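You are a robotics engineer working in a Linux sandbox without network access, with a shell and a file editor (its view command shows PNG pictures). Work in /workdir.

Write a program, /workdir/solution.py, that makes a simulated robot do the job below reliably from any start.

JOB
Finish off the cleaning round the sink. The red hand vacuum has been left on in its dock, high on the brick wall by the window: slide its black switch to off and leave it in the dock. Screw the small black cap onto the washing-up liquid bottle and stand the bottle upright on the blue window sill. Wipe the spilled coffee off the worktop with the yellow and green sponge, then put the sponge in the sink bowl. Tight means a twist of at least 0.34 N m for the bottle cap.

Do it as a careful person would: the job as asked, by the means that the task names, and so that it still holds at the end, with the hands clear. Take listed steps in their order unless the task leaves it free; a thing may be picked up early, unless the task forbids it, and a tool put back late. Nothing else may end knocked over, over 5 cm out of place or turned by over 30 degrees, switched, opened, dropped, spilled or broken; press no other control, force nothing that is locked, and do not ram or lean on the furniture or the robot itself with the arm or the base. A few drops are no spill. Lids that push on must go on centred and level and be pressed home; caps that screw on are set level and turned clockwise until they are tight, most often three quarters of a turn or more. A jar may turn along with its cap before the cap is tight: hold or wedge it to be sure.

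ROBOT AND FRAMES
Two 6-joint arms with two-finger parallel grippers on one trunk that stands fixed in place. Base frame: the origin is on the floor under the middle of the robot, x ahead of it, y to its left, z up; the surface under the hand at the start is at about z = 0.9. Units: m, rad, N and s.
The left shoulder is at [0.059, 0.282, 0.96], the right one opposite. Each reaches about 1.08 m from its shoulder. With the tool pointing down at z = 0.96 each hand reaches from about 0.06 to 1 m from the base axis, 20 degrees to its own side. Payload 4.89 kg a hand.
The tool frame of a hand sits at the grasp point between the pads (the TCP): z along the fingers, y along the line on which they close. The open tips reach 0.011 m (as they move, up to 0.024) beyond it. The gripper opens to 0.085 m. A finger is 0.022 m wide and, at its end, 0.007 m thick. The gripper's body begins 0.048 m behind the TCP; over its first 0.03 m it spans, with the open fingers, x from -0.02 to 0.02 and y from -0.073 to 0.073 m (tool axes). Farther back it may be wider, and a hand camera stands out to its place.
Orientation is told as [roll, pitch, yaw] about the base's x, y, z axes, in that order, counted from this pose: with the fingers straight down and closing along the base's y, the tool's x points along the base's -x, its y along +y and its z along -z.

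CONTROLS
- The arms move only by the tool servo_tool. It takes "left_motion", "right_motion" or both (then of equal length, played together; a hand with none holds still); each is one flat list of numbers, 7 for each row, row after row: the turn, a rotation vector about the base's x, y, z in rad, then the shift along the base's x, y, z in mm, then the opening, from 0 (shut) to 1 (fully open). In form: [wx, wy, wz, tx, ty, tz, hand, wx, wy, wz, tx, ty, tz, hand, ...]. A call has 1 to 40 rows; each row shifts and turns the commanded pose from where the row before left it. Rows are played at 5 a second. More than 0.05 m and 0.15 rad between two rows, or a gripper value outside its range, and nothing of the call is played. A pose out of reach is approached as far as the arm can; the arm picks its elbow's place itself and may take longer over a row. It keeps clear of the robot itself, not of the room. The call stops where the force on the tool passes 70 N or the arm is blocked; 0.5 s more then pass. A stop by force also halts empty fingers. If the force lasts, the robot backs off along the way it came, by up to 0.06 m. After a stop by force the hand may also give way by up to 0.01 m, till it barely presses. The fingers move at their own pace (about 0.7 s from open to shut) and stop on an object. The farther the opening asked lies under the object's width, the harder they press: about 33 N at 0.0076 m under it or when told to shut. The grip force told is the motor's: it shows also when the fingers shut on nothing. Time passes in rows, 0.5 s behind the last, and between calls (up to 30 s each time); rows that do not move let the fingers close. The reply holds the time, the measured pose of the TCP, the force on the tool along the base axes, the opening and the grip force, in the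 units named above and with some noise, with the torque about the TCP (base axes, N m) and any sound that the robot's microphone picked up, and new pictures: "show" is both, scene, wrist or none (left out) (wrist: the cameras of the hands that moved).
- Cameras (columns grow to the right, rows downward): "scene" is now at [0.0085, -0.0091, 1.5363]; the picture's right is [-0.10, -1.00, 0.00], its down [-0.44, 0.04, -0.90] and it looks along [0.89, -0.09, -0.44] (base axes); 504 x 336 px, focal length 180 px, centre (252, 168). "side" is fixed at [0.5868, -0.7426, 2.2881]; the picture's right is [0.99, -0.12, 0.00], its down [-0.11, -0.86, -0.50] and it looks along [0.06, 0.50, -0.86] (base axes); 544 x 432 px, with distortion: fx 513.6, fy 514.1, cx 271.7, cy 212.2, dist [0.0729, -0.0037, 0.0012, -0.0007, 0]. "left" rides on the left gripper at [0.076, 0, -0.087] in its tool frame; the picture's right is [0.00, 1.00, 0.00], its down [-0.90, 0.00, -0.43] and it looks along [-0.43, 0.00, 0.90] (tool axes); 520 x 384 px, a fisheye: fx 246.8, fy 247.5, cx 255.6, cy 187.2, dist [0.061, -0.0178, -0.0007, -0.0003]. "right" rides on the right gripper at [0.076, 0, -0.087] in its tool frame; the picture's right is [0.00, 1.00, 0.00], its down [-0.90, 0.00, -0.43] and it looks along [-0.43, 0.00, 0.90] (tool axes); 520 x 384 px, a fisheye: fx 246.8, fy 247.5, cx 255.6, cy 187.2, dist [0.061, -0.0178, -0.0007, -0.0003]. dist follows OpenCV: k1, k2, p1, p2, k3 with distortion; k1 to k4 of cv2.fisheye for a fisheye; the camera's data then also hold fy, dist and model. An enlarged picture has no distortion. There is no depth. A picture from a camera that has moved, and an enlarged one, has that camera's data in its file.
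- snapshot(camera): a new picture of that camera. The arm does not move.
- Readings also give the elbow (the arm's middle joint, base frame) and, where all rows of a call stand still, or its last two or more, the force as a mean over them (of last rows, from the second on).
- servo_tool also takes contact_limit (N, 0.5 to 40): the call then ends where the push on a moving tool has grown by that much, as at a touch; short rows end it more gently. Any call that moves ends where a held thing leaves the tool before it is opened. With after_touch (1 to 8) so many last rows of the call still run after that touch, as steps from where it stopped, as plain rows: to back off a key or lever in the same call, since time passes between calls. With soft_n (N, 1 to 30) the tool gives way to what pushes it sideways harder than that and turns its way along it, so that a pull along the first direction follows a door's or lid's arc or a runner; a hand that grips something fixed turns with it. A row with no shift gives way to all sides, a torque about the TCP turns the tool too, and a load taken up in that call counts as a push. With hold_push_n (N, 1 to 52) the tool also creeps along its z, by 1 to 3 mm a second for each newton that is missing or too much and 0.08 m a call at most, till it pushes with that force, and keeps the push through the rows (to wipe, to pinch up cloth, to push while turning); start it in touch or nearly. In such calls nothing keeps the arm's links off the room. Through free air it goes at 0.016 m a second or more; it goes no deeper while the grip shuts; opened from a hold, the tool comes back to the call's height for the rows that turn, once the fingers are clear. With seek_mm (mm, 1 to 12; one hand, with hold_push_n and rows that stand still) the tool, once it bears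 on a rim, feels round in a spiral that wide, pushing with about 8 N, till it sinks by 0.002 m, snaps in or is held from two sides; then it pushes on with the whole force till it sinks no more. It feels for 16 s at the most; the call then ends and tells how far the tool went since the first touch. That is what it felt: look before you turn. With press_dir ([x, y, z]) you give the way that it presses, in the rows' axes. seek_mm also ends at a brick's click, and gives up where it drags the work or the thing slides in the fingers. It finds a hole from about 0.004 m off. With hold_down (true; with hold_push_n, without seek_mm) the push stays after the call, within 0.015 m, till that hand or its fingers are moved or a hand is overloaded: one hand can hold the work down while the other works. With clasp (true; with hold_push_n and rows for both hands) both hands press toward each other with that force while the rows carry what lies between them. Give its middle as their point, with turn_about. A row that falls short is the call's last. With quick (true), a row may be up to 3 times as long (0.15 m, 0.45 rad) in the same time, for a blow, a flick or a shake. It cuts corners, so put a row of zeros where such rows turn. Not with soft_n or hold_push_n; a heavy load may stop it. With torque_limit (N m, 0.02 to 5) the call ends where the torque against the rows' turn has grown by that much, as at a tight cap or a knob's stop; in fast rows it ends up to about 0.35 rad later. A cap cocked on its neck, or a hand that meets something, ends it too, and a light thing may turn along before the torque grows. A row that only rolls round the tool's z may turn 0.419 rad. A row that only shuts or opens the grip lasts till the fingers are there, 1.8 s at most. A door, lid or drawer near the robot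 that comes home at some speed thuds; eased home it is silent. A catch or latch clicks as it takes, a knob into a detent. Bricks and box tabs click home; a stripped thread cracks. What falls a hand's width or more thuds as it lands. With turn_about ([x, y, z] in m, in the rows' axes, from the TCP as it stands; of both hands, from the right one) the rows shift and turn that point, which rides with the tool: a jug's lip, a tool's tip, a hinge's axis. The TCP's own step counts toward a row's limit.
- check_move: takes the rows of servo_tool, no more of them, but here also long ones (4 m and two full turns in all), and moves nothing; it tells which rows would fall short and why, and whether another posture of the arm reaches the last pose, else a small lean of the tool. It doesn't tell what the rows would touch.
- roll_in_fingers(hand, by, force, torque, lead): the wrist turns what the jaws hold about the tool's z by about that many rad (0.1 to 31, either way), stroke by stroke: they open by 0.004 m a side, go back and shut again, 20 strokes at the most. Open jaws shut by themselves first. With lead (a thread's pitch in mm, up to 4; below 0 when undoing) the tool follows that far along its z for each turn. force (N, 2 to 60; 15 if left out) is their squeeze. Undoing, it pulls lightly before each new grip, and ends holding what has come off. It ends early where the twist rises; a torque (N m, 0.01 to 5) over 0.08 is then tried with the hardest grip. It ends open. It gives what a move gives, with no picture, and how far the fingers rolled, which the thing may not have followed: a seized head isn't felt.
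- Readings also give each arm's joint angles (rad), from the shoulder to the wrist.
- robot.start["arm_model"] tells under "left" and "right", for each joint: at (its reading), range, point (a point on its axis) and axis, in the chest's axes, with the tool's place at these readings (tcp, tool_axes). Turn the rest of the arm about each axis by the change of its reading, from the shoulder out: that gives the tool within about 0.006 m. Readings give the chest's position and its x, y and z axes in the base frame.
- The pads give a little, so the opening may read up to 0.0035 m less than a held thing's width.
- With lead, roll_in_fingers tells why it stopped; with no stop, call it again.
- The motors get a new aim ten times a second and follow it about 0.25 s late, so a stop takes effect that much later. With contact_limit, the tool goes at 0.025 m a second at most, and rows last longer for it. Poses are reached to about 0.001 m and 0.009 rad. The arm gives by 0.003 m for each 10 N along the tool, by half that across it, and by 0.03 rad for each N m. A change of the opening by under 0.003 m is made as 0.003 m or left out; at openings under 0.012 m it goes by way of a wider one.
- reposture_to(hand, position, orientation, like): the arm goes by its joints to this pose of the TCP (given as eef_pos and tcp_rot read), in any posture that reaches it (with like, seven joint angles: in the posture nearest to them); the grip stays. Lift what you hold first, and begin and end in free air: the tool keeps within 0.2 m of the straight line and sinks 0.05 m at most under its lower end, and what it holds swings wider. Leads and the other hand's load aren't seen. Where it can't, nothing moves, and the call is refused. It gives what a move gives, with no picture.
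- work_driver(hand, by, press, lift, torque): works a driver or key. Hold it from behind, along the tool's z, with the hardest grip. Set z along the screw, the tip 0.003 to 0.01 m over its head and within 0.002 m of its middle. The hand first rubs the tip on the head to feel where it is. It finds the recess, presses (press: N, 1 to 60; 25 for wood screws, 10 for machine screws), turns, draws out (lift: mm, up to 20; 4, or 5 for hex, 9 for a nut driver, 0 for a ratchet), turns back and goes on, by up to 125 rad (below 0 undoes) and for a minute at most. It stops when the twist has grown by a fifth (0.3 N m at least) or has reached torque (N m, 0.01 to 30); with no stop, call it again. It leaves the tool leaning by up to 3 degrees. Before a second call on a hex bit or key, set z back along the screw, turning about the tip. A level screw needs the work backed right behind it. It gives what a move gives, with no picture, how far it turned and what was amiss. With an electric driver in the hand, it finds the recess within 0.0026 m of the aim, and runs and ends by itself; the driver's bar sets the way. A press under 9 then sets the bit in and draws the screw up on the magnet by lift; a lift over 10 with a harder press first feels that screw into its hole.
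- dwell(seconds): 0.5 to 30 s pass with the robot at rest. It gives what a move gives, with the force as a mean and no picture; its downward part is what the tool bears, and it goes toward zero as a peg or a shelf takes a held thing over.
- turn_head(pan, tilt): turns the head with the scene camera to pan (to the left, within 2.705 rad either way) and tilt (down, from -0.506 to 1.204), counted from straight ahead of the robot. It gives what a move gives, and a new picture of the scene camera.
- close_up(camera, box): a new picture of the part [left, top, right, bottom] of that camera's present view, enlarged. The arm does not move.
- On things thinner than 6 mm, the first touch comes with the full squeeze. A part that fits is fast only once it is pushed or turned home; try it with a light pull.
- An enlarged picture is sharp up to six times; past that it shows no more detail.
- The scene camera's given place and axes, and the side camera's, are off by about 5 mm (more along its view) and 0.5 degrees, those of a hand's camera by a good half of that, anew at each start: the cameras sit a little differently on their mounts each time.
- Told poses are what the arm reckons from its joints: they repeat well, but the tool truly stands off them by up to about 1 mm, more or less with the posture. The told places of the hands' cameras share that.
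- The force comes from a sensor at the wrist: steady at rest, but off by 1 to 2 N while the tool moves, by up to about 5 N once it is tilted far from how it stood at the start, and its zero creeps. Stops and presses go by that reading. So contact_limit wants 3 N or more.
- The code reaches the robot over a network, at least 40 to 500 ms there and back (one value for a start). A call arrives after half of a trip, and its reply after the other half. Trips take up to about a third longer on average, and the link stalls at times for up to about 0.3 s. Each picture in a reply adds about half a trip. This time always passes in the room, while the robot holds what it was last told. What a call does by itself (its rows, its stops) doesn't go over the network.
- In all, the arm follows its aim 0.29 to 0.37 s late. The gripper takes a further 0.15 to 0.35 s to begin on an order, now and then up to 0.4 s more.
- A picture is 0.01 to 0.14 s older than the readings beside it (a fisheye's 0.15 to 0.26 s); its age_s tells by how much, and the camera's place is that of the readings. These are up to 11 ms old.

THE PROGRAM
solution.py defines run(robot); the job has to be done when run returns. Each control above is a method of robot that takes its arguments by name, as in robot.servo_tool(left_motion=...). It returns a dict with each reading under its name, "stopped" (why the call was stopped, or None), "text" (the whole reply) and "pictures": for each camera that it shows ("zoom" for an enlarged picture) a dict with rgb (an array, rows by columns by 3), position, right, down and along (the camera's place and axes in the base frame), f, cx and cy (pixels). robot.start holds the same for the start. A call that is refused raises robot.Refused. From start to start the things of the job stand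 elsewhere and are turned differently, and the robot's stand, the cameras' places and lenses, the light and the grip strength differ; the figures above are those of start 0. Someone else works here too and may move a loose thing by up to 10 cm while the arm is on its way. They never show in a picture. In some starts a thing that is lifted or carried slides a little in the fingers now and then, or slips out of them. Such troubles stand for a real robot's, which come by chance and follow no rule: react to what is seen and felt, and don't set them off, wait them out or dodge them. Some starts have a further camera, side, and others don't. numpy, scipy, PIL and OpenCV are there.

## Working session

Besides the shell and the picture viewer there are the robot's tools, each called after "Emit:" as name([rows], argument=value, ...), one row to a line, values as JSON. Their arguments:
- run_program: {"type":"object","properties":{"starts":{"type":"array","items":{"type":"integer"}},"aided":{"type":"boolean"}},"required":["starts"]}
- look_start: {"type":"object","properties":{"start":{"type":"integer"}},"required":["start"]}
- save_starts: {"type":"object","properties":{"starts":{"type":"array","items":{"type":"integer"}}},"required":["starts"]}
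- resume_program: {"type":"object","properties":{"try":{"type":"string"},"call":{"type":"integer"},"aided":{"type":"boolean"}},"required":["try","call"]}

Start 0 reads:
t: 0.0
left_eef_pos: [0.5125, 0.2826, 1.23]
left_tcp_rot: [0.002, 0.0, 0.0]
left_contact_force: [0.0, 0.0, 0.0]
left_wrist_torque: [0.0, 0.0, 0.0]
left_width: 0.0851
left_grasp_force: 0.1
left_joint angles: [0.007, -0.066, 0.0, 1.412, 1.344, 1.573, 0.009]
left_elbow: [0.032, 0.4129, 1.3839]
right_eef_pos: [0.5126, -0.2818, 1.2297]
right_tcp_rot: [0.0, -0.001, 0.0]
right_contact_force: [0.0, 0.0, 0.0]
right_wrist_torque: [0.0, 0.0, 0.0]
right_width: 0.0851
right_grasp_force: 0.0
right_joint angles: [0.009, -0.066, 0.0, 1.412, 1.346, 1.571, 0.009]
right_elbow: [0.0319, -0.4129, 1.3841]
chest position: [-0.0, -0.0001, 0.96]
chest axes: [[1.0, 0.0, 0.0], [0.0, 1.0, 0.0], [0.0, 0.0, 1.0]]
head pan, tilt: [-0.096, 0.456]
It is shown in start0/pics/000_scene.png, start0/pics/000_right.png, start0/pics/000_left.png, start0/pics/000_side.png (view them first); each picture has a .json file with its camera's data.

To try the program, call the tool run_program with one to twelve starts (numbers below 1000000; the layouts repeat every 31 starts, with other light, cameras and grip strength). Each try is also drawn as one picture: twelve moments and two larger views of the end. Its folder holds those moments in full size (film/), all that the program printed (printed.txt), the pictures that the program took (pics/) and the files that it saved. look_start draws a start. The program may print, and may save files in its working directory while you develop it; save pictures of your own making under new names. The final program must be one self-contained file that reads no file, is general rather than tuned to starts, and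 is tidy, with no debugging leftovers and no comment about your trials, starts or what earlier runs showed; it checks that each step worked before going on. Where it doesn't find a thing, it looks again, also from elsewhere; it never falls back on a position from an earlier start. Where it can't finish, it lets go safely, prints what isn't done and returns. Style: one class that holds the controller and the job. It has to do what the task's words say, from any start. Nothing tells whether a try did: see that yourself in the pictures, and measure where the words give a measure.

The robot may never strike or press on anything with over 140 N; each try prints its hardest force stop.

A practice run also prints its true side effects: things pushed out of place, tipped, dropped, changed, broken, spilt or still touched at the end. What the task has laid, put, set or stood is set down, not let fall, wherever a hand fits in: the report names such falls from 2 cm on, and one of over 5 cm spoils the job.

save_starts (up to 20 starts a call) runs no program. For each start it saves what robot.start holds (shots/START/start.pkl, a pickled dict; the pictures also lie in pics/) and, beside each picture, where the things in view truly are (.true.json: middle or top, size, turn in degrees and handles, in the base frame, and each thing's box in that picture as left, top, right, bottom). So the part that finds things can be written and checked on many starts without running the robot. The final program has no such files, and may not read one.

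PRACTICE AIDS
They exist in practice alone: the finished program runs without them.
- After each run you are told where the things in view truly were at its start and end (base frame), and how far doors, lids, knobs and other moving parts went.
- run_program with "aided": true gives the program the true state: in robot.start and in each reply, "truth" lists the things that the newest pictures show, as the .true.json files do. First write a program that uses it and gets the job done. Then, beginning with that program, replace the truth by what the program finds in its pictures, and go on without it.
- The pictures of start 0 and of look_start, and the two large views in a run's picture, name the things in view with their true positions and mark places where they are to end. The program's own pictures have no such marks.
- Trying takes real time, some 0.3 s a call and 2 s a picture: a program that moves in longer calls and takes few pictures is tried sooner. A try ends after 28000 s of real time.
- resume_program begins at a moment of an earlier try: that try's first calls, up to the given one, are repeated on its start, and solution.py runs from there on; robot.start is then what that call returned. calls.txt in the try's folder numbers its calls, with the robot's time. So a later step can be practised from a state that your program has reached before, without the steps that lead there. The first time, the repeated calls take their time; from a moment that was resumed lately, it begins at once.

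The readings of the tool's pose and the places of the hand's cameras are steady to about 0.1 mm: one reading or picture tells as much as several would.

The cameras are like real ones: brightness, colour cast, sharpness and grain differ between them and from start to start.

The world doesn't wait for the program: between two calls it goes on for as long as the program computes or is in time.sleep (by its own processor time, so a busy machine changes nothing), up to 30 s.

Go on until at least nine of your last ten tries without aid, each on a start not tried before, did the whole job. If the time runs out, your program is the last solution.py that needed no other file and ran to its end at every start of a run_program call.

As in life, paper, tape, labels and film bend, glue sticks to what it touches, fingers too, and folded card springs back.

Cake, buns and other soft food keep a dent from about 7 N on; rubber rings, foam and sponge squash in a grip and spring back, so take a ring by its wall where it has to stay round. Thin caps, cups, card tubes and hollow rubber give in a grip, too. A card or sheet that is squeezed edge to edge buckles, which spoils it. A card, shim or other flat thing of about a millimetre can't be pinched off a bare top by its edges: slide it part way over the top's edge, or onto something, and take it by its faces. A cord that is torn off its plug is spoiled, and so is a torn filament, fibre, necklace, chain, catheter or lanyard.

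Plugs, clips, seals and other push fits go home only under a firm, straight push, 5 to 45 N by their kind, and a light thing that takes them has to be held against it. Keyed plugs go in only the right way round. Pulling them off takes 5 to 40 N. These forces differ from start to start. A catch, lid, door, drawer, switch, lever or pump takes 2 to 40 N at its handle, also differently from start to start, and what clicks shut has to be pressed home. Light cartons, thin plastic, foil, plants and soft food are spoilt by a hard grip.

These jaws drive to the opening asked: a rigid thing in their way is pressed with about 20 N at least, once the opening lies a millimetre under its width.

```bash
cd /workdir; ls -laR . | head -50; for f in start0/pics/*.json; do echo $f; cat $f; echo; done; nproc; free -g; python3 -c "import cv2, numpy, scipy, sys; print(cv2.__version__, numpy.__version__, scipy.__version__, sys.version)"
```

```text
.:
total 16
drwxr-xr-x  4 agent agent 4096 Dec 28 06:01 .
drwxr-xr-x 22 root  root  4096 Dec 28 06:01 ..
drwxr-xr-x  2 agent agent 4096 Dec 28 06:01 pics
drwxr-xr-x  3 agent agent 4096 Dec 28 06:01 start0

./pics:
total 8
drwxr-xr-x 2 agent agent 4096 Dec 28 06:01 .
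drwxr-xr-x 4 agent agent 4096 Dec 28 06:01 ..

./start0:
total 12
drwxr-xr-x 3 agent agent 4096 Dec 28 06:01 .
drwxr-xr-x 4 agent agent 4096 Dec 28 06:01 ..
drwxr-xr-x 2 agent agent 4096 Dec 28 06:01 pics

./start0/pics:
total 1308
drwxr-xr-x 2 agent agent   4096 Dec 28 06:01 .
drwxr-xr-x 3 agent agent   4096 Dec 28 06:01 ..
-rw-r--r-- 1 agent agent    271 Jan  1  1970 000_left.json
-rw-r--r-- 1 agent agent 320010 Jan  1  1970 000_left.png
-rw-r--r-- 1 agent agent    268 Jan  1  1970 000_right.json
-rw-r--r-- 1 agent agent 303958 Jan  1  1970 000_right.png
-rw-r--r-- 1 agent agent    200 Jan  1  1970 000_scene.json
-rw-r--r-- 1 agent agent 316789 Jan  1  1970 000_scene.png
-rw-r--r-- 1 agent agent    278 Jan  1  1970 000_side.json
-rw-r--r-- 1 agent agent 364147 Jan  1  1970 000_side.png
start0/pics/000_left.json
{"position": [0.435, 0.2832, 1.3176], "right": [-0.0008, 1.0, 0.0007], "down": [0.9025, 0.0005, 0.4306], "along": [0.4306, 0.0009, -0.9025], "f": 246.8, "cx": 255.6, "cy": 187.2, "fy": 247.5, "dist": [0.061, -0.0178, -0.0007, -0.0003], "model": "fisheye", "age_s": 0.201}
start0/pics/000_right.json
{"position": [0.4365, -0.2821, 1.3169], "right": [-0.001, 1.0, -0.0004], "down": [0.902, 0.0011, 0.4317], "along": [0.4317, 0.0, -0.902], "f": 246.8, "cx": 255.6, "cy": 187.2, "fy": 247.5, "dist": [0.061, -0.0178, -0.0007, -0.0003], "model": "fisheye", "age_s": 0.174}
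start0/pics/000_scene.json
{"position": [0.0085, -0.0091, 1.5363], "right": [-0.0952, -0.9955, 0.0], "down": [-0.4383, 0.0419, -0.8979], "along": [0.8938, -0.0855, -0.4403], "f": 180.1, "cx": 252.0, "cy": 168.0, "age_s": 0.017}
start0/pics/000_side.json
{"position": [0.5868, -0.7426, 2.2881], "right": [0.9926, -0.1217, 0.0], "down": [-0.1052, -0.8585, -0.5019], "along": [0.0611, 0.4982, -0.8649], "f": 513.6, "cx": 271.7, "cy": 212.2, "fy": 514.1, "dist": [0.0729, -0.0037, 0.0012, -0.0007, 0], "model": "radial", "age_s": 0.101}
2
               total        used        free      shared  buff/cache   available
Mem:               3           0           3           0           0           3
Swap:              0           0           0
4.12.0 2.3.5 1.16.1 3.13.15 (main, Aug  5 2026, 12:25:43) [GCC 15.3.0]
```

View /workdir/start0/pics/000_scene.png

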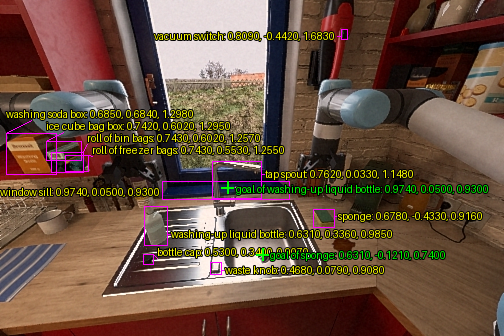

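View /workdir/start0/pics/000_right.png

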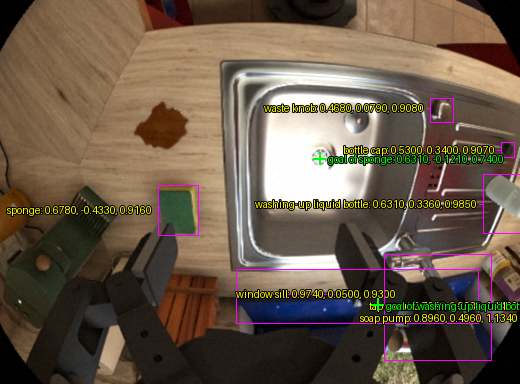

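View /workdir/start0/pics/000_left.png

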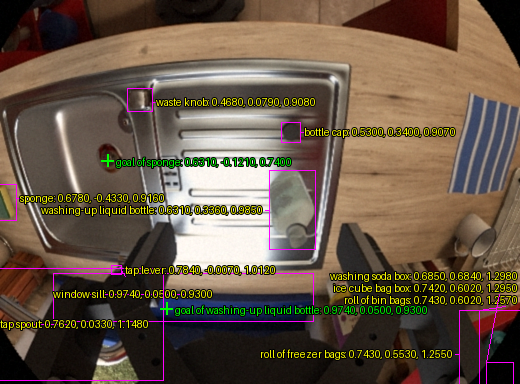

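View /workdir/start0/pics/000_side.png

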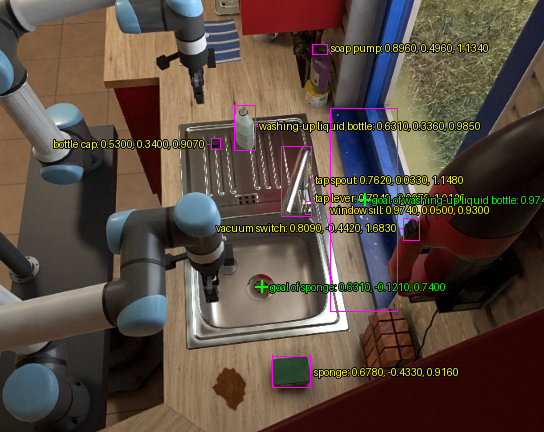

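Emit:
save_starts(starts=[0,1,2,3,4,5,6,7,8,9,10,11,12,13,14,15])

```text
shots/0: start.pkl, pics/000_scene.true.json, pics/000_right.true.json, pics/000_left.true.json, pics/000_side.true.json
shots/1: start.pkl, pics/000_scene.true.json, pics/000_right.true.json, pics/000_left.true.json, pics/000_side.true.json
shots/2: start.pkl, pics/000_scene.true.json, pics/000_right.true.json, pics/000_left.true.json, pics/000_side.true.json
shots/3: start.pkl, pics/000_scene.true.json, pics/000_right.true.json, pics/000_left.true.json, pics/000_side.true.json
shots/4: start.pkl, pics/000_scene.true.json, pics/000_right.true.json, pics/000_left.true.json, pics/000_side.true.json
shots/5: start.pkl, pics/000_scene.true.json, pics/000_right.true.json, pics/000_left.true.json, pics/000_side.true.json
shots/6: start.pkl, pics/000_scene.true.json, pics/000_right.true.json, pics/000_left.true.json, pics/000_side.true.json
shots/7: start.pkl, pics/000_scene.true.json, pics/000_right.true.json, pics/000_left.true.json, pics/000_side.true.json
shots/8: start.pkl, pics/000_scene.true.json, pics/000_right.true.json, pics/000_left.true.json, pics/000_side.true.json
shots/9: start.pkl, pics/000_scene.true.json, pics/000_right.true.json, pics/000_left.true.json, pics/000_side.true.json
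shots/10: start.pkl, pics/000_scene.true.json, pics/000_right.true.json, pics/000_left.true.json, pics/000_side.true.json
shots/11: start.pkl, pics/000_scene.true.json, pics/000_right.true.json, pics/000_left.true.json, pics/000_side.true.json
shots/12: start.pkl, pics/000_scene.true.json, pics/000_right.true.json, pics/000_left.true.json, pics/000_side.true.json
shots/13: start.pkl, pics/000_scene.true.json, pics/000_right.true.json, pics/000_left.true.json, pics/000_side.true.json
shots/14: start.pkl, pics/000_scene.true.json, pics/000_right.true.json, pics/000_left.true.json, pics/000_side.true.json
shots/15: start.pkl, pics/000_scene.true.json, pics/000_right.true.json, pics/000_left.true.json, pics/000_side.true.json
```

```bash
cd /workdir; ls shots/0 shots/0/pics; cat shots/0/pics/000_scene.true.json; echo; cat shots/0/pics/000_side.true.json; echo; python3 -c "
import pickle
s=pickle.load(open('shots/0/start.pkl','rb'))
for k,v in s.items():
    if k=='pictures':
        for kk,vv in v.items(): print(kk,{a:(b if a!='rgb' else b.shape) for a,b in vv.items()})
    else: print(k,':',v)
"
```

```text
shots/0:
pics
start.pkl

shots/0/pics:
000_left.json
000_left.png
000_left.true.json
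000_right.json
000_right.png
000_right.true.json
000_scene.json
000_scene.png
000_scene.true.json
000_side.json
000_side.png
000_side.true.json
{"time_s": 0.0, "things": [{"name": "vacuum switch", "centre": [0.809, -0.442, 1.683], "handles": [[0.804, -0.442, 1.684]], "moves": "slides", "axis": [0.2, 0.0, 0.98], "now": 0.009, "shut_open": [0.0, 0.009], "box": [341, 29, 347, 39]}, {"name": "washing-up liquid bottle", "centre": [0.631, 0.336, 0.985], "size": [0.068, 0.042, 0.176], "yaw": 134.0, "tilt": 0, "foot_top_z": [0.897, 1.073], "box": [144, 206, 167, 245]}, {"name": "window sill", "top": [0.974, 0.05, 0.93], "size": [0.66, 0.06], "yaw": -90.0, "box": [162, 181, 289, 199]}, {"name": "sponge", "centre": [0.678, -0.433, 0.916], "corners": [[0.722, -0.464, 0.903], [0.723, -0.404, 0.917], [0.634, -0.402, 0.929], [0.633, -0.462, 0.903]], "top_z": 0.932, "box": [313, 209, 334, 227]}, {"name": "sink bowl", "top": [0.631, -0.121, 0.74], "size": [0.27, 0.29], "yaw": -90.0}, {"name": "bottle cap", "centre": [0.53, 0.34, 0.907], "size": [0.029, 0.029, 0.02], "yaw": -90.0, "tilt": 0, "foot_top_z": [0.897, 0.917], "box": [143, 254, 153, 264]}, {"name": "roll of freezer bags", "centre": [0.743, 0.553, 1.255], "size": [0.045, 0.17, 0.045], "yaw": -90.0, "tilt": 0, "foot_top_z": [1.233, 1.278], "box": [65, 155, 88, 171]}, {"name": "tap spout", "centre": [0.762, 0.033, 1.148], "handles": [[0.723, -0.062, 1.189]], "moves": "turns", "axis": [0.0, 0.0, -1.0], "pivot": [0.784, 0.087, 0.985], "now": 0.0, "shut_open": [-15.0, 95.0], "box": [212, 161, 261, 198]}, {"name": "waste knob", "centre": [0.468, 0.079, 0.908], "handles": [[0.468, 0.079, 0.91]], "moves": "turns", "axis": [0.0, 0.0, 1.0], "pivot": [0.468, 0.079, 0.898], "now": -0.0, "shut_open": [0.0, 70.0], "box": [210, 262, 221, 274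]}, {"name": "roll of bin bags", "centre": [0.743, 0.602, 1.257], "size": [0.052, 0.17, 0.048], "yaw": -90.0, "tilt": 0, "foot_top_z": [1.233, 1.281], "box": [51, 152, 83, 172]}, {"name": "ice cube bag box", "centre": [0.742, 0.602, 1.295], "size": [0.16, 0.052, 0.028], "yaw": 0.0, "tilt": 0, "foot_top_z": [1.281, 1.309], "box": [46, 141, 81, 160]}, {"name": "washing soda box", "centre": [0.685, 0.684, 1.298], "size": [0.09, 0.05, 0.13], "yaw": -90.0, "tilt": 0, "foot_top_z": [1.233, 1.363], "box": [6, 133, 56, 174]}, {"name": "tap lever", "centre": [0.784, -0.007, 1.012], "handles": [[0.784, -0.01, 1.031]], "moves": "turns", "axis": [1.0, 0.0, 0.0], "pivot": [0.784, 0.005, 0.969], "now": 0.0, "shut_open": [0.0, 30.0]}, {"name": "soap pump", "centre": [0.896, 0.496, 1.134], "handles": [[0.9, 0.493, 1.141]], "moves": "slides", "axis": [0.0, 0.0, -1.0], "now": -0.0, "shut_open": [0.0, 0.013]}]}
{"time_s": 0.0, "things": [{"name": "vacuum switch", "centre": [0.809, -0.442, 1.683], "handles": [[0.804, -0.442, 1.684]], "moves": "slides", "axis": [0.2, 0.0, 0.98], "now": 0.009, "shut_open": [0.0, 0.009], "box": [403, 218, 419, 240]}, {"name": "washing-up liquid bottle", "centre": [0.631, 0.336, 0.985], "size": [0.068, 0.042, 0.176], "yaw": 134.0, "tilt": 0, "foot_top_z": [0.897, 1.073], "box": [234, 105, 255, 150]}, {"name": "window sill", "top": [0.974, 0.05, 0.93], "size": [0.66, 0.06], "yaw": -90.0, "box": [330, 108, 397, 311]}, {"name": "sponge", "centre": [0.678, -0.433, 0.916], "corners": [[0.722, -0.464, 0.903], [0.723, -0.404, 0.917], [0.634, -0.402, 0.929], [0.633, -0.462, 0.903]], "top_z": 0.932, "box": [272, 356, 310, 387]}, {"name": "sink bowl", "top": [0.631, -0.121, 0.74], "size": [0.27, 0.29], "yaw": -90.0}, {"name": "bottle cap", "centre": [0.53, 0.34, 0.907],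 "size": [0.029, 0.029, 0.02], "yaw": -90.0, "tilt": 0, "foot_top_z": [0.897, 0.917], "box": [211, 138, 220, 149]}, {"name": "roll of freezer bags", "centre": [0.743, 0.553, 1.255], "size": [0.045, 0.17, 0.045], "yaw": -90.0, "tilt": 0, "foot_top_z": [1.233, 1.278]}, {"name": "tap spout", "centre": [0.762, 0.033, 1.148], "handles": [[0.723, -0.062, 1.189]], "moves": "turns", "axis": [0.0, 0.0, -1.0], "pivot": [0.784, 0.087, 0.985], "now": 0.0, "shut_open": [-15.0, 95.0], "box": [281, 146, 311, 216]}, {"name": "waste knob", "centre": [0.468, 0.079, 0.908], "handles": [[0.468, 0.079, 0.91]], "moves": "turns", "axis": [0.0, 0.0, 1.0], "pivot": [0.468, 0.079, 0.898], "now": -0.0, "shut_open": [0.0, 70.0]}, {"name": "roll of bin bags", "centre": [0.743, 0.602, 1.257], "size": [0.052, 0.17, 0.048], "yaw": -90.0, "tilt": 0, "foot_top_z": [1.233, 1.281]}, {"name": "ice cube bag box", "centre": [0.742, 0.602, 1.295], "size": [0.16, 0.052, 0.028], "yaw": 0.0, "tilt": 0, "foot_top_z": [1.281, 1.309]}, {"name": "washing soda box", "centre": [0.685, 0.684, 1.298], "size": [0.09, 0.05, 0.13], "yaw": -90.0, "tilt": 0, "foot_top_z": [1.233, 1.363]}, {"name": "tap lever", "centre": [0.784, -0.007, 1.012], "handles": [[0.784, -0.01, 1.031]], "moves": "turns", "axis": [1.0, 0.0, 0.0], "pivot": [0.784, 0.005, 0.969], "now": 0.0, "shut_open": [0.0, 30.0], "box": [305, 201, 311, 214]}, {"name": "soap pump", "centre": [0.896, 0.496, 1.134], "handles": [[0.9, 0.493, 1.141]], "moves": "slides", "axis": [0.0, 0.0, -1.0], "now": -0.0, "shut_open": [0.0, 0.013], "box": [312, 44, 327, 54]}]}
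stopped : None
text : t: 0.0
left_eef_pos: [0.5125, 0.2826, 1.23]
left_tcp_rot: [0.002, 0.0, 0.0]
left_contact_force: [0.0, 0.0, 0.0]
left_wrist_torque: [0.0, 0.0, 0.0]
left_width: 0.0851
left_grasp_force: 0.1
left_joint angles: [0.007, -0.066, 0.0, 1.412, 1.344, 1.573, 0.009]
left_elbow: [0.032, 0.4129, 1.3839]
right_eef_pos: [0.5126, -0.2818, 1.2297]
right_tcp_rot: [0.0, -0.001, 0.0]
right_contact_force: [0.0, 0.0, 0.0]
right_wrist_torque: [0.0, 0.0, 0.0]
right_width: 0.0851
right_grasp_force: 0.0
right_joint angles: [0.009, -0.066, 0.0, 1.412, 1.346, 1.571, 0.009]
right_elbow: [0.0319, -0.4129, 1.3841]
chest position: [-0.0, -0.0001, 0.96]
chest axes: [[1.0, 0.0, 0.0], [0.0, 1.0, 0.0], [0.0, 0.0, 1.0]]
head pan, tilt: [-0.096, 0.456]
t : 0.0
left_eef_pos : [0.5125, 0.2826, 1.23]
left_tcp_rot : [0.002, 0.0, 0.0]
left_contact_force : [0.0, 0.0, 0.0]
left_wrist_torque : [0.0, 0.0, 0.0]
left_width : 0.0851
left_grasp_force : 0.1
left_joint angles : [0.007, -0.066, 0.0, 1.412, 1.344, 1.573, 0.009]
left_elbow : [0.032, 0.4129, 1.3839]
right_eef_pos : [0.5126, -0.2818, 1.2297]
right_tcp_rot : [0.0, -0.001, 0.0]
right_contact_force : [0.0, 0.0, 0.0]
right_wrist_torque : [0.0, 0.0, 0.0]
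right_width : 0.0851
right_grasp_force : 0.0
right_joint angles : [0.009, -0.066, 0.0, 1.412, 1.346, 1.571, 0.009]
right_elbow : [0.0319, -0.4129, 1.3841]
chest position : [-0.0, -0.0001, 0.96]
chest axes : [[1.0, 0.0, 0.0], [0.0, 1.0, 0.0], [0.0, 0.0, 1.0]]
head pan, tilt : [-0.096, 0.456]
scene {'position': array([ 0.0085, -0.0091,  1.5363]), 'right': array([-0.0952, -0.9955,  0.    ]), 'down': array([-0.4383,  0.0419, -0.8979]), 'along': array([ 0.8938, -0.0855, -0.4403]), 'f': 180.1, 'cx': 252.0, 'cy': 168.0, 'age_s': 0.017, 'rgb': (336, 504, 3)}
right {'position': array([ 0.4365, -0.2821,  1.3169]), 'right': array([-1.e-03,  1.e+00, -4.e-04]), 'down': array([0.902 , 0.0011, 0.4317]), 'along': array([ 0.4317,  0.    , -0.902 ]), 'f': 246.8, 'cx': 255.6, 'cy': 187.2, 'fy': 247.5, 'dist': array([ 0.061 , -0.0178, -0.0007, -0.0003]), 'model': 'fisheye', 'age_s': 0.174, 'rgb': (384, 520, 3)}
left {'position': array([0.435 , 0.2832, 1.3176]), 'right': array([-8.e-04,  1.e+00,  7.e-04]), 'down': array([9.025e-01, 5.000e-04, 4.306e-01]), 'along': array([ 4.306e-01,  9.000e-04, -9.025e-01]), 'f': 246.8, 'cx': 255.6, 'cy': 187.2, 'fy': 247.5, 'dist': array([ 0.061 , -0.0178, -0.0007, -0.0003]), 'model': 'fisheye', 'age_s': 0.201, 'rgb': (384, 520, 3)}
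side {'position': array([ 0.5868, -0.7426,  2.2881]), 'right': array([ 0.9926, -0.1217,  0.    ]), 'down': array([-0.1052, -0.8585, -0.5019]), 'along': array([ 0.0611,  0.4982, -0.8649]), 'f': 513.6, 'cx': 271.7, 'cy': 212.2, 'fy': 514.1, 'dist': array([ 0.0729, -0.0037,  0.0012, -0.0007,  0.    ]), 'model': 'radial', 'age_s': 0.101, 'rgb': (432, 544, 3)}
arm_model : {'left': {'at': [0.00785, -0.06685, 0.0, 1.4111, 1.34425, 1.57184, 0.00855], 'range': [[-2.96706, 2.96706], [-1.65806, 1.95477], [0.0, 0.0], [0.03491, 2.86234], [-1.15192, 4.76475], [-2.96706, 2.96706], [-3.05433, 3.05433]], 'point': [[0.06, 0.42, 0.0], [0.0589, 0.282, 0.0], [0.0589, 0.282, 0.0], [0.0316, 0.4132, 0.4241], [0.4135, 0.4102, 0.5121], [0.4125, 0.2832, 0.5121], [0.5125, 0.2825, 0.4121]], 'axis': [[0.0, 0.0, -1.0], [0.0078, 1.0, 0.0], [0.0, 0.0, 0.0], [0.0078, 1.0, 0.0], [-0.0078, -1.0, 0.0], [1.0, -0.0078, 0.0], [0.0, -0.001, 1.0]], 'slides': [False, False, False, False, False, False, False], 'tcp': [0.5125, 0.2827, 0.27], 'tool_axes': [[-1.0, -0.0008, 0.0], [-0.0008, 1.0, 0.001], [0.0, 0.001, -1.0]]}, 'right': {'at': [0.00942, -0.06702, 0.0, 1.41197, 1.346, 1.57115, 0.00855], 'range': [[-2.96706, 2.96706], [-1.65806, 1.95477], [0.0, 0.0], [0.03491, 2.86234], [-1.15192, 4.76475], [-2.96706, 2.96706], [-3.05433, 3.05433]], 'point': [[0.06, -0.42, 0.0], [0.0587, -0.282, 0.0], [0.0587, -0.282, 0.0], [0.0315, -0.4133, 0.424], [0.4135, -0.4097, 0.5118], [0.4124, -0.2827, 0.5118], [0.5124, -0.2818, 0.4119]], 'axis': [[0.0, 0.0, 1.0], [-0.0093, 1.0, 0.0], [0.0, 0.0, 0.0], [-0.0093, 1.0, 0.0], [0.0093, -1.0, 0.0], [-1.0, -0.0093, -0.0009], [0.0009, -0.0003, -1.0]], 'slides': [False, False, False, False, False, False, False], 'tcp': [0.5126, -0.2818, 0.2698], 'tool_axes': [[-1.0, -0.0007, -0.0009], [-0.0007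, 1.0, -0.0003], [0.0009, -0.0003, -1.0]]}}
```

Emit:
save_starts(starts=[16,17,18,19,20,21,22,23,24,25,26,27,28,29,30])

```text
shots/16: start.pkl, pics/000_scene.true.json, pics/000_right.true.json, pics/000_left.true.json, pics/000_side.true.json
shots/17: start.pkl, pics/000_scene.true.json, pics/000_right.true.json, pics/000_left.true.json, pics/000_side.true.json
shots/18: start.pkl, pics/000_scene.true.json, pics/000_right.true.json, pics/000_left.true.json, pics/000_side.true.json
shots/19: start.pkl, pics/000_scene.true.json, pics/000_right.true.json, pics/000_left.true.json, pics/000_side.true.json
shots/20: start.pkl, pics/000_scene.true.json, pics/000_right.true.json, pics/000_left.true.json, pics/000_side.true.json
shots/21: start.pkl, pics/000_scene.true.json, pics/000_right.true.json, pics/000_left.true.json, pics/000_side.true.json
shots/22: start.pkl, pics/000_scene.true.json, pics/000_right.true.json, pics/000_left.true.json, pics/000_side.true.json
shots/23: start.pkl, pics/000_scene.true.json, pics/000_right.true.json, pics/000_left.true.json, pics/000_side.true.json
shots/24: start.pkl, pics/000_scene.true.json, pics/000_right.true.json, pics/000_left.true.json, pics/000_side.true.json
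shots/25: start.pkl, pics/000_scene.true.json, pics/000_right.true.json, pics/000_left.true.json, pics/000_side.true.json
shots/26: start.pkl, pics/000_scene.true.json, pics/000_right.true.json, pics/000_left.true.json, pics/000_side.true.json
shots/27: start.pkl, pics/000_scene.true.json, pics/000_right.true.json, pics/000_left.true.json, pics/000_side.true.json
shots/28: start.pkl, pics/000_scene.true.json, pics/000_right.true.json, pics/000_left.true.json, pics/000_side.true.json
shots/29: start.pkl, pics/000_scene.true.json, pics/000_right.true.json, pics/000_left.true.json, pics/000_side.true.json
shots/30: start.pkl, pics/000_scene.true.json, pics/000_right.true.json, pics/000_left.true.json, pics/000_side.true.json
```

```bash
cd /workdir; cat > tab.py <<'E'
import json,glob,pickle,sys
import numpy as np
for s in range(31):
    T={}
    for f in glob.glob(f'shots/{s}/pics/*.true.json'):
        for t in json.load(open(f))['things']: T[t['name']]=t
    if not T: continue
    st=pickle.load(open(f'shots/{s}/start.pkl','rb'))
    g=lambda n,k:T.get(n,{}).get(k)
    print(s,'side' if 'side' in st['pictures'] else '    ','sw',g('vacuum switch','handles'),g('vacuum switch','axis'),g('vacuum switch','now'),g('vacuum switch','shut_open'),'| bot',g('washing-up liquid bottle','centre'),g('washing-up liquid bottle','size'),g('washing-up liquid bottle','yaw'),'| cap',g('bottle cap','centre'),g('bottle cap','size'))
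    print('       sill',g('window sill','top'),g('window sill','size'),g('window sill','yaw'),'sink',g('sink bowl','top'),'sponge',g('sponge','centre'),g('sponge','top_z'),'tap',g('tap spout','handles'),g('tap spout','now'), 'L',st['left_eef_pos'],'R',st['right_eef_pos'],st['head pan, tilt'])
E
python3 tab.py
```

```text
0 side sw [[0.804, -0.442, 1.684]] [0.2, 0.0, 0.98] 0.009 [0.0, 0.009] | bot [0.631, 0.336, 0.985] [0.068, 0.042, 0.176] 134.0 | cap [0.53, 0.34, 0.907] [0.029, 0.029, 0.02]
       sill [0.974, 0.05, 0.93] [0.66, 0.06] -90.0 sink [0.631, -0.121, 0.74] sponge [0.678, -0.433, 0.916] 0.932 tap [[0.723, -0.062, 1.189]] 0.0 L [0.5125, 0.2826, 1.23] R [0.5126, -0.2818, 1.2297] [-0.096, 0.456]
1 side sw [[0.804, -0.442, 1.684]] [0.2, 0.0, 0.98] 0.009 [0.0, 0.009] | bot [0.692, 0.383, 0.985] [0.068, 0.042, 0.176] 104.0 | cap [0.53, 0.34, 0.907] [0.029, 0.029, 0.02]
       sill [0.974, 0.05, 0.93] [0.66, 0.06] -90.0 sink [0.631, -0.121, 0.74] sponge [0.666, -0.391, 0.917] 0.933 tap [[0.723, -0.062, 1.189]] 0.0 L [0.5128, 0.2817, 1.2294] R [0.513, -0.2822, 1.2296] [-0.054, 0.447]
2 side sw [[0.804, -0.492, 1.684]] [0.2, 0.0, 0.98] 0.009 [0.0, 0.009] | bot [0.598, 0.063, 0.986] [0.068, 0.042, 0.176] 36.0 | cap [0.53, 0.29, 0.907] [0.029, 0.029, 0.02]
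       sill [0.974, 0.0, 0.93] [0.66, 0.06] -90.0 sink [0.631, -0.171, 0.74] sponge [0.657, -0.446, 0.916] 0.932 tap [[0.723, -0.112, 1.189]] 0.0 L [0.5131, 0.282, 1.2299] R [0.5124, -0.2814, 1.2298] [-0.237, 0.449]
3 side sw [[0.804, -0.492, 1.684]] [0.2, 0.0, 0.98] 0.009 [0.0, 0.009] | bot [0.625, 0.288, 0.985] [0.068, 0.042, 0.176] 24.0 | cap [0.53, 0.29, 0.907] [0.029, 0.029, 0.02]
       sill [0.974, 0.0, 0.93] [0.66, 0.06] -90.0 sink [0.631, -0.171, 0.74] sponge [0.763, -0.46, 0.916] 0.932 tap [[0.723, -0.112, 1.189]] 0.0 L [0.5129, 0.282, 1.2291] R [0.5129, -0.282, 1.2292] [-0.084, 0.454]
4 side sw [[0.804, -0.492, 1.684]] [0.2, 0.0, 0.98] 0.009 [0.0, 0.009] | bot [0.713, 0.271, 0.985] [0.068, 0.042, 0.176] 122.0 | cap [0.53, 0.29, 0.907] [0.029, 0.029, 0.02]
       sill [0.974, 0.0, 0.93] [0.66, 0.06] -90.0 sink [0.631, -0.171, 0.74] sponge [0.639, -0.577, 0.916] 0.932 tap [[0.723, -0.112, 1.189]] 0.0 L [0.5125, 0.2827, 1.2301] R [0.5126, -0.2817, 1.2296] [-0.134, 0.461]
5 side sw [[0.804, -0.442, 1.684]] [0.2, 0.0, 0.98] 0.009 [0.0, 0.009] | bot [0.605, 0.272, 0.985] [0.068, 0.042, 0.176] -49.0 | cap [0.53, 0.34, 0.907] [0.029, 0.029, 0.02]
       sill [0.974, 0.05, 0.93] [0.66, 0.06] -90.0 sink [0.631, -0.121, 0.74] sponge [0.715, -0.455, 0.916] 0.932 tap [[0.723, -0.062, 1.189]] 0.0 L [0.5125, 0.2819, 1.2297] R [0.5134, -0.282, 1.2298] [-0.075, 0.431]
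6 side sw [[0.804, -0.492, 1.684]] [0.2, 0.0, 0.98] 0.009 [0.0, 0.009] | bot [0.698, 0.232, 0.985] [0.068, 0.042, 0.176] 46.0 | cap [0.53, 0.29, 0.907] [0.029, 0.029, 0.02]
       sill [0.974, 0.0, 0.93] [0.66, 0.06] -90.0 sink [0.631, -0.171, 0.74] sponge [0.713, -0.439, 0.917] 0.934 tap [[0.723, -0.112, 1.189]] 0.0 L [0.5129, 0.2813, 1.2302] R [0.5126, -0.2819, 1.2297] [-0.15, 0.435]
7 side sw [[0.804, -0.442, 1.684]] [0.2, 0.0, 0.98] 0.009 [0.0, 0.009] | bot [0.647, 0.372, 0.985] [0.068, 0.042, 0.176] -115.0 | cap [0.53, 0.34, 0.907] [0.029, 0.029, 0.02]
       sill [0.974, 0.05, 0.93] [0.66, 0.06] -90.0 sink [0.631, -0.121, 0.74] sponge [0.716, -0.492, 0.916] 0.932 tap [[0.723, -0.062, 1.189]] 0.0 L [0.5131, 0.2825, 1.2295] R [0.513, -0.2819, 1.2295] [-0.035, 0.435]
8 side sw [[0.804, -0.442, 1.684]] [0.2, 0.0, 0.98] 0.009 [0.0, 0.009] | bot [0.548, 0.131, 0.985] [0.068, 0.042, 0.176] 95.0 | cap [0.53, 0.34, 0.907] [0.029, 0.029, 0.02]
       sill [0.974, 0.05, 0.93] [0.66, 0.06] -90.0 sink [0.631, -0.121, 0.74] sponge [0.709, -0.433, 0.916] 0.932 tap [[0.723, -0.062, 1.189]] 0.0 L [0.5131, 0.2819, 1.2297] R [0.513, -0.2818, 1.2294] [-0.164, 0.428]
9 side sw [[0.804, -0.442, 1.684]] [0.2, 0.0, 0.98] 0.009 [0.0, 0.009] | bot [0.502, 0.283, 0.985] [0.068, 0.042, 0.176] 18.0 | cap [0.53, 0.34, 0.907] [0.029, 0.029, 0.02]
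       sill [0.974, 0.05, 0.93] [0.66, 0.06] -90.0 sink [0.631, -0.121, 0.74] sponge [0.634, -0.499, 0.916] 0.932 tap [[0.723, -0.062, 1.189]] 0.0 L [0.5126, 0.2818, 1.2295] R [0.513, -0.2822, 1.2297] [-0.04, 0.454]
10 side sw [[0.804, -0.442, 1.684]] [0.2, 0.0, 0.98] 0.009 [0.0, 0.009] | bot [0.521, 0.186, 0.985] [0.068, 0.042, 0.176] -107.0 | cap [0.53, 0.34, 0.907] [0.029, 0.029, 0.02]
       sill [0.974, 0.05, 0.93] [0.66, 0.06] -90.0 sink [0.631, -0.121, 0.74] sponge [0.75, -0.39, 0.916] 0.932 tap [[0.723, -0.062, 1.189]] 0.0 L [0.5128, 0.2819, 1.2297] R [0.5129, -0.2827, 1.2296] [-0.188, 0.414]
11 side sw [[0.804, -0.492, 1.684]] [0.2, 0.0, 0.98] 0.009 [0.0, 0.009] | bot [0.586, 0.098, 0.985] [0.068, 0.042, 0.176] 19.0 | cap [0.53, 0.29, 0.907] [0.029, 0.029, 0.02]
       sill [0.974, 0.0, 0.93] [0.66, 0.06] -90.0 sink [0.631, -0.171, 0.74] sponge [0.672, -0.474, 0.916] 0.932 tap [[0.723, -0.112, 1.189]] 0.0 L [0.5128, 0.282, 1.2291] R [0.5126, -0.2818, 1.2296] [-0.122, 0.457]
12 side sw [[0.804, -0.442, 1.684]] [0.2, 0.0, 0.98] 0.009 [0.0, 0.009] | bot [0.697, 0.307, 0.985] [0.068, 0.042, 0.176] 150.0 | cap [0.53, 0.34, 0.907] [0.029, 0.029, 0.02]
       sill [0.974, 0.05, 0.93] [0.66, 0.06] -90.0 sink [0.631, -0.121, 0.74] sponge [0.654, -0.406, 0.916] 0.932 tap [[0.723, -0.062, 1.189]] 0.0 L [0.513, 0.282, 1.2294] R [0.5129, -0.2826, 1.2296] [-0.162, 0.433]
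13 side sw [[0.804, -0.442, 1.684]] [0.2, 0.0, 0.98] 0.009 [0.0, 0.009] | bot [0.735, 0.172, 0.985] [0.068, 0.042, 0.176] 58.0 | cap [0.53, 0.34, 0.907] [0.029, 0.029, 0.02]
       sill [0.974, 0.05, 0.93] [0.66, 0.06] -90.0 sink [0.631, -0.121, 0.74] sponge [0.719, -0.403, 0.916] 0.932 tap [[0.723, -0.062, 1.189]] 0.0 L [0.5128, 0.2826, 1.2303] R [0.5129, -0.2824, 1.2293] [-0.117, 0.457]
14 side sw [[0.804, -0.442, 1.684]] [0.2, 0.0, 0.98] 0.009 [0.0, 0.009] | bot [0.455, 0.202, 0.985] [0.068, 0.042, 0.176] -76.0 | cap [0.53, 0.34, 0.907] [0.029, 0.029, 0.02]
       sill [0.974, 0.05, 0.93] [0.66, 0.06] -90.0 sink [0.631, -0.121, 0.74] sponge [0.721, -0.502, 0.916] 0.932 tap [[0.723, -0.062, 1.189]] 0.0 L [0.5122, 0.2817, 1.2296] R [0.5126, -0.2823, 1.2298] [-0.141, 0.421]
15 side sw [[0.804, -0.442, 1.684]] [0.2, 0.0, 0.98] 0.009 [0.0, 0.009] | bot [0.541, 0.231, 0.985] [0.068, 0.042, 0.176] 22.0 | cap [0.53, 0.34, 0.907] [0.029, 0.029, 0.02]
       sill [0.974, 0.05, 0.93] [0.66, 0.06] -90.0 sink [0.631, -0.121, 0.74] sponge [0.742, -0.384, 0.916] 0.932 tap [[0.723, -0.062, 1.189]] 0.0 L [0.5127, 0.2819, 1.2294] R [0.5128, -0.2821, 1.2298] [-0.058, 0.456]
16 side sw [[0.804, -0.442, 1.684]] [0.2, 0.0, 0.98] 0.009 [0.0, 0.009] | bot [0.495, 0.2, 0.985] [0.068, 0.042, 0.176] 52.0 | cap [0.53, 0.34, 0.907] [0.029, 0.029, 0.02]
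       sill [0.974, 0.05, 0.93] [0.66, 0.06] -90.0 sink [0.631, -0.121, 0.74] sponge [0.698, -0.421, 0.916] 0.932 tap [[0.723, -0.062, 1.189]] 0.0 L [0.5127, 0.2819, 1.2295] R [0.5129, -0.2822, 1.2303] [-0.162, 0.449]
17 side sw [[0.804, -0.442, 1.684]] [0.2, 0.0, 0.98] 0.009 [0.0, 0.009] | bot [0.718, 0.321, 0.985] [0.068, 0.042, 0.176] -160.0 | cap [0.53, 0.34, 0.907] [0.029, 0.029, 0.02]
       sill [0.974, 0.05, 0.93] [0.66, 0.06] -90.0 sink [0.631, -0.121, 0.74] sponge [0.714, -0.496, 0.916] 0.932 tap [[0.723, -0.062, 1.189]] 0.0 L [0.5128, 0.2817, 1.2301] R [0.513, -0.2822, 1.2293] [-0.073, 0.454]
18 side sw [[0.804, -0.442, 1.684]] [0.2, 0.0, 0.98] 0.009 [0.0, 0.009] | bot [0.691, 0.193, 0.985] [0.068, 0.042, 0.176] 171.0 | cap [0.53, 0.34, 0.907] [0.029, 0.029, 0.02]
       sill [0.974, 0.05, 0.93] [0.66, 0.06] -90.0 sink [0.631, -0.121, 0.74] sponge [0.647, -0.494, 0.916] 0.932 tap [[0.723, -0.062, 1.189]] 0.0 L [0.5127, 0.2821, 1.2296] R [0.5127, -0.2821, 1.2299] [-0.113, 0.442]
19 side sw [[0.804, -0.442, 1.684]] [0.2, 0.0, 0.98] 0.009 [0.0, 0.009] | bot [0.714, 0.368, 0.985] [0.068, 0.042, 0.176] 23.0 | cap [0.53, 0.34, 0.907] [0.029, 0.029, 0.02]
       sill [0.974, 0.05, 0.93] [0.66, 0.06] -90.0 sink [0.631, -0.121, 0.74] sponge [0.69, -0.511, 0.916] 0.932 tap [[0.723, -0.062, 1.189]] 0.0 L [0.5126, 0.2821, 1.2294] R [0.513, -0.2821, 1.2294] [-0.044, 0.428]
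20 side sw [[0.804, -0.442, 1.684]] [0.2, 0.0, 0.98] 0.009 [0.0, 0.009] | bot [0.754, 0.366, 0.986] [0.068, 0.042, 0.176] -67.0 | cap [0.53, 0.34, 0.907] [0.029, 0.029, 0.02]
       sill [0.974, 0.05, 0.93] [0.66, 0.06] -90.0 sink [0.631, -0.121, 0.74] sponge [0.553, -0.561, 0.916] 0.932 tap [[0.723, -0.062, 1.189]] 0.0 L [0.5131, 0.2819, 1.2295] R [0.513, -0.2822, 1.2293] [-0.138, 0.454]
21 side sw [[0.804, -0.442, 1.684]] [0.2, 0.0, 0.98] 0.009 [0.0, 0.009] | bot [0.605, 0.184, 0.985] [0.068, 0.042, 0.176] 79.0 | cap [0.53, 0.34, 0.907] [0.029, 0.029, 0.02]
       sill [0.974, 0.05, 0.93] [0.66, 0.06] -90.0 sink [0.631, -0.121, 0.74] sponge [0.711, -0.378, 0.916] 0.932 tap [[0.723, -0.062, 1.189]] 0.0 L [0.5129, 0.2819, 1.2294] R [0.5127, -0.2825, 1.2306] [-0.209, 0.443]
22 side sw [[0.804, -0.442, 1.684]] [0.2, 0.0, 0.98] 0.009 [0.0, 0.009] | bot [0.512, 0.195, 0.985] [0.068, 0.042, 0.176] 122.0 | cap [0.53, 0.34, 0.907] [0.029, 0.029, 0.02]
       sill [0.974, 0.05, 0.93] [0.66, 0.06] -90.0 sink [0.631, -0.121, 0.74] sponge [0.71, -0.397, 0.916] 0.932 tap [[0.723, -0.062, 1.189]] 0.0 L [0.5129, 0.2819, 1.2295] R [0.5127, -0.2821, 1.2288] [-0.155, 0.436]
23 side sw [[0.804, -0.442, 1.684]] [0.2, 0.0, 0.98] 0.009 [0.0, 0.009] | bot [0.703, 0.15, 0.985] [0.068, 0.042, 0.176] 50.0 | cap [0.53, 0.34, 0.907] [0.029, 0.029, 0.02]
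       sill [0.974, 0.05, 0.93] [0.66, 0.06] -90.0 sink [0.631, -0.121, 0.74] sponge [0.663, -0.512, 0.916] 0.932 tap [[0.723, -0.062, 1.189]] 0.0 L [0.5125, 0.2825, 1.2296] R [0.5128, -0.2824, 1.2293] [-0.147, 0.422]
24 side sw [[0.804, -0.442, 1.684]] [0.2, 0.0, 0.98] 0.009 [0.0, 0.009] | bot [0.74, 0.254, 0.986] [0.068, 0.042, 0.176] 16.0 | cap [0.53, 0.34, 0.907] [0.029, 0.029, 0.02]
       sill [0.974, 0.05, 0.93] [0.66, 0.06] -90.0 sink [0.631, -0.121, 0.74] sponge [0.715, -0.394, 0.916] 0.932 tap [[0.723, -0.062, 1.189]] 0.0 L [0.5132, 0.2816, 1.2297] R [0.5129, -0.282, 1.2295] [-0.147, 0.426]
25 side sw [[0.804, -0.442, 1.684]] [0.2, 0.0, 0.98] 0.009 [0.0, 0.009] | bot [0.516, 0.157, 0.985] [0.068, 0.042, 0.176] 129.0 | cap [0.53, 0.34, 0.907] [0.029, 0.029, 0.02]
       sill [0.974, 0.05, 0.93] [0.66, 0.06] -90.0 sink [0.631, -0.121, 0.74] sponge [0.744, -0.387, 0.916] 0.932 tap [[0.723, -0.062, 1.189]] 0.0 L [0.5129, 0.2822, 1.2292] R [0.5126, -0.282, 1.2297] [-0.136, 0.431]
26 side sw [[0.804, -0.442, 1.684]] [0.2, 0.0, 0.98] 0.009 [0.0, 0.009] | bot [0.476, 0.179, 0.985] [0.068, 0.042, 0.176] 13.0 | cap [0.53, 0.34, 0.907] [0.029, 0.029, 0.02]
       sill [0.974, 0.05, 0.93] [0.66, 0.06] -90.0 sink [0.631, -0.121, 0.74] sponge [0.738, -0.394, 0.916] 0.932 tap [[0.723, -0.062, 1.189]] 0.0 L [0.513, 0.2819, 1.2297] R [0.5131, -0.2822, 1.2297] [-0.169, 0.44]
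27 side sw [[0.804, -0.442, 1.684]] [0.2, 0.0, 0.98] 0.009 [0.0, 0.009] | bot [0.716, 0.178, 0.985] [0.068, 0.042, 0.176] 120.0 | cap [0.53, 0.34, 0.907] [0.029, 0.029, 0.02]
       sill [0.974, 0.05, 0.93] [0.66, 0.06] -90.0 sink [0.631, -0.121, 0.74] sponge [0.731, -0.423, 0.916] 0.932 tap [[0.723, -0.062, 1.189]] 0.0 L [0.5125, 0.2817, 1.2294] R [0.5129, -0.2824, 1.2297] [-0.117, 0.433]
28 side sw [[0.804, -0.492, 1.684]] [0.2, 0.0, 0.98] 0.009 [0.0, 0.009] | bot [0.461, 0.288, 0.986] [0.068, 0.042, 0.176] -135.0 | cap [0.53, 0.29, 0.907] [0.029, 0.029, 0.02]
       sill [0.974, 0.0, 0.93] [0.66, 0.06] -90.0 sink [0.631, -0.171, 0.74] sponge [0.667, -0.439, 0.917] 0.933 tap [[0.723, -0.112, 1.189]] 0.0 L [0.5127, 0.2819, 1.2294] R [0.5126, -0.2823, 1.2297] [-0.11, 0.459]
29 side sw [[0.804, -0.542, 1.684]] [0.2, 0.0, 0.98] 0.009 [0.0, 0.009] | bot [0.465, 0.258, 0.986] [0.068, 0.042, 0.176] -9.0 | cap [0.53, 0.24, 0.907] [0.029, 0.029, 0.02]
       sill [0.974, -0.05, 0.93] [0.66, 0.06] -90.0 sink [0.631, -0.221, 0.74] sponge [0.647, -0.578, 0.916] 0.932 tap [[0.723, -0.162, 1.189]] 0.0 L [0.5126, 0.2815, 1.2291] R [0.5128, -0.282, 1.2297] [-0.192, 0.424]
30 side sw [[0.804, -0.442, 1.684]] [0.2, 0.0, 0.98] 0.009 [0.0, 0.009] | bot [0.629, 0.249, 0.985] [0.068, 0.042, 0.176] 101.0 | cap [0.53, 0.34, 0.907] [0.029, 0.029, 0.02]
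       sill [0.974, 0.05, 0.93] [0.66, 0.06] -90.0 sink [0.631, -0.121, 0.74] sponge [0.645, -0.437, 0.916] 0.932 tap [[0.723, -0.062, 1.189]] 0.0 L [0.5129, 0.2818, 1.2296] R [0.513, -0.2821, 1.2299] [-0.089, 0.44]
```

```bash
cd /workdir; mkdir -p v; cat > mont.py <<'E'
import sys,cv2,numpy as np
def mont(files,cols,scale=1.0,labels=None):
    ims=[cv2.imread(f) if isinstance(f,str) else f for f in files]
    h=max(i.shape[0] for i in ims); w=max(i.shape[1] for i in ims)
    rows=(len(ims)+cols-1)//cols
    M=np.zeros((rows*h,cols*w,3),np.uint8)
    for k,i in enumerate(ims):
        i=i.copy()
        if labels: cv2.putText(i,str(labels[k]),(4,16),0,0.55,(0,255,255),2)
        M[(k//cols)*h:(k//cols)*h+i.shape[0],(k%cols)*w:(k%cols)*w+i.shape[1]]=i
    if scale!=1: M=cv2.resize(M,None,fx=scale,fy=scale,interpolation=cv2.INTER_AREA if scale<1 else cv2.INTER_CUBIC)
    return M
if __name__=='__main__':
    out=sys.argv[1]; cols=int(sys.argv[2]); sc=float(sys.argv[3]); fs=sys.argv[4:]
    cv2.imwrite(out,mont(fs,cols,sc,[f.replace('/pics','')[-28:] for f in fs]))
E
python3 mont.py v/a.png 1 3 shots/0/pics/000_scene.png; python3 mont.py v/b.png 4 1 shots/{1,2,3,4,5,6,7,8,9,10,11,12}/pics/000_right.png;  python3 mont.py v/c.png 4 1 shots/{1,2,3,4,5,6,7,8,9,10,11,12}/pics/000_left.png
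```

```text
(no output)
```

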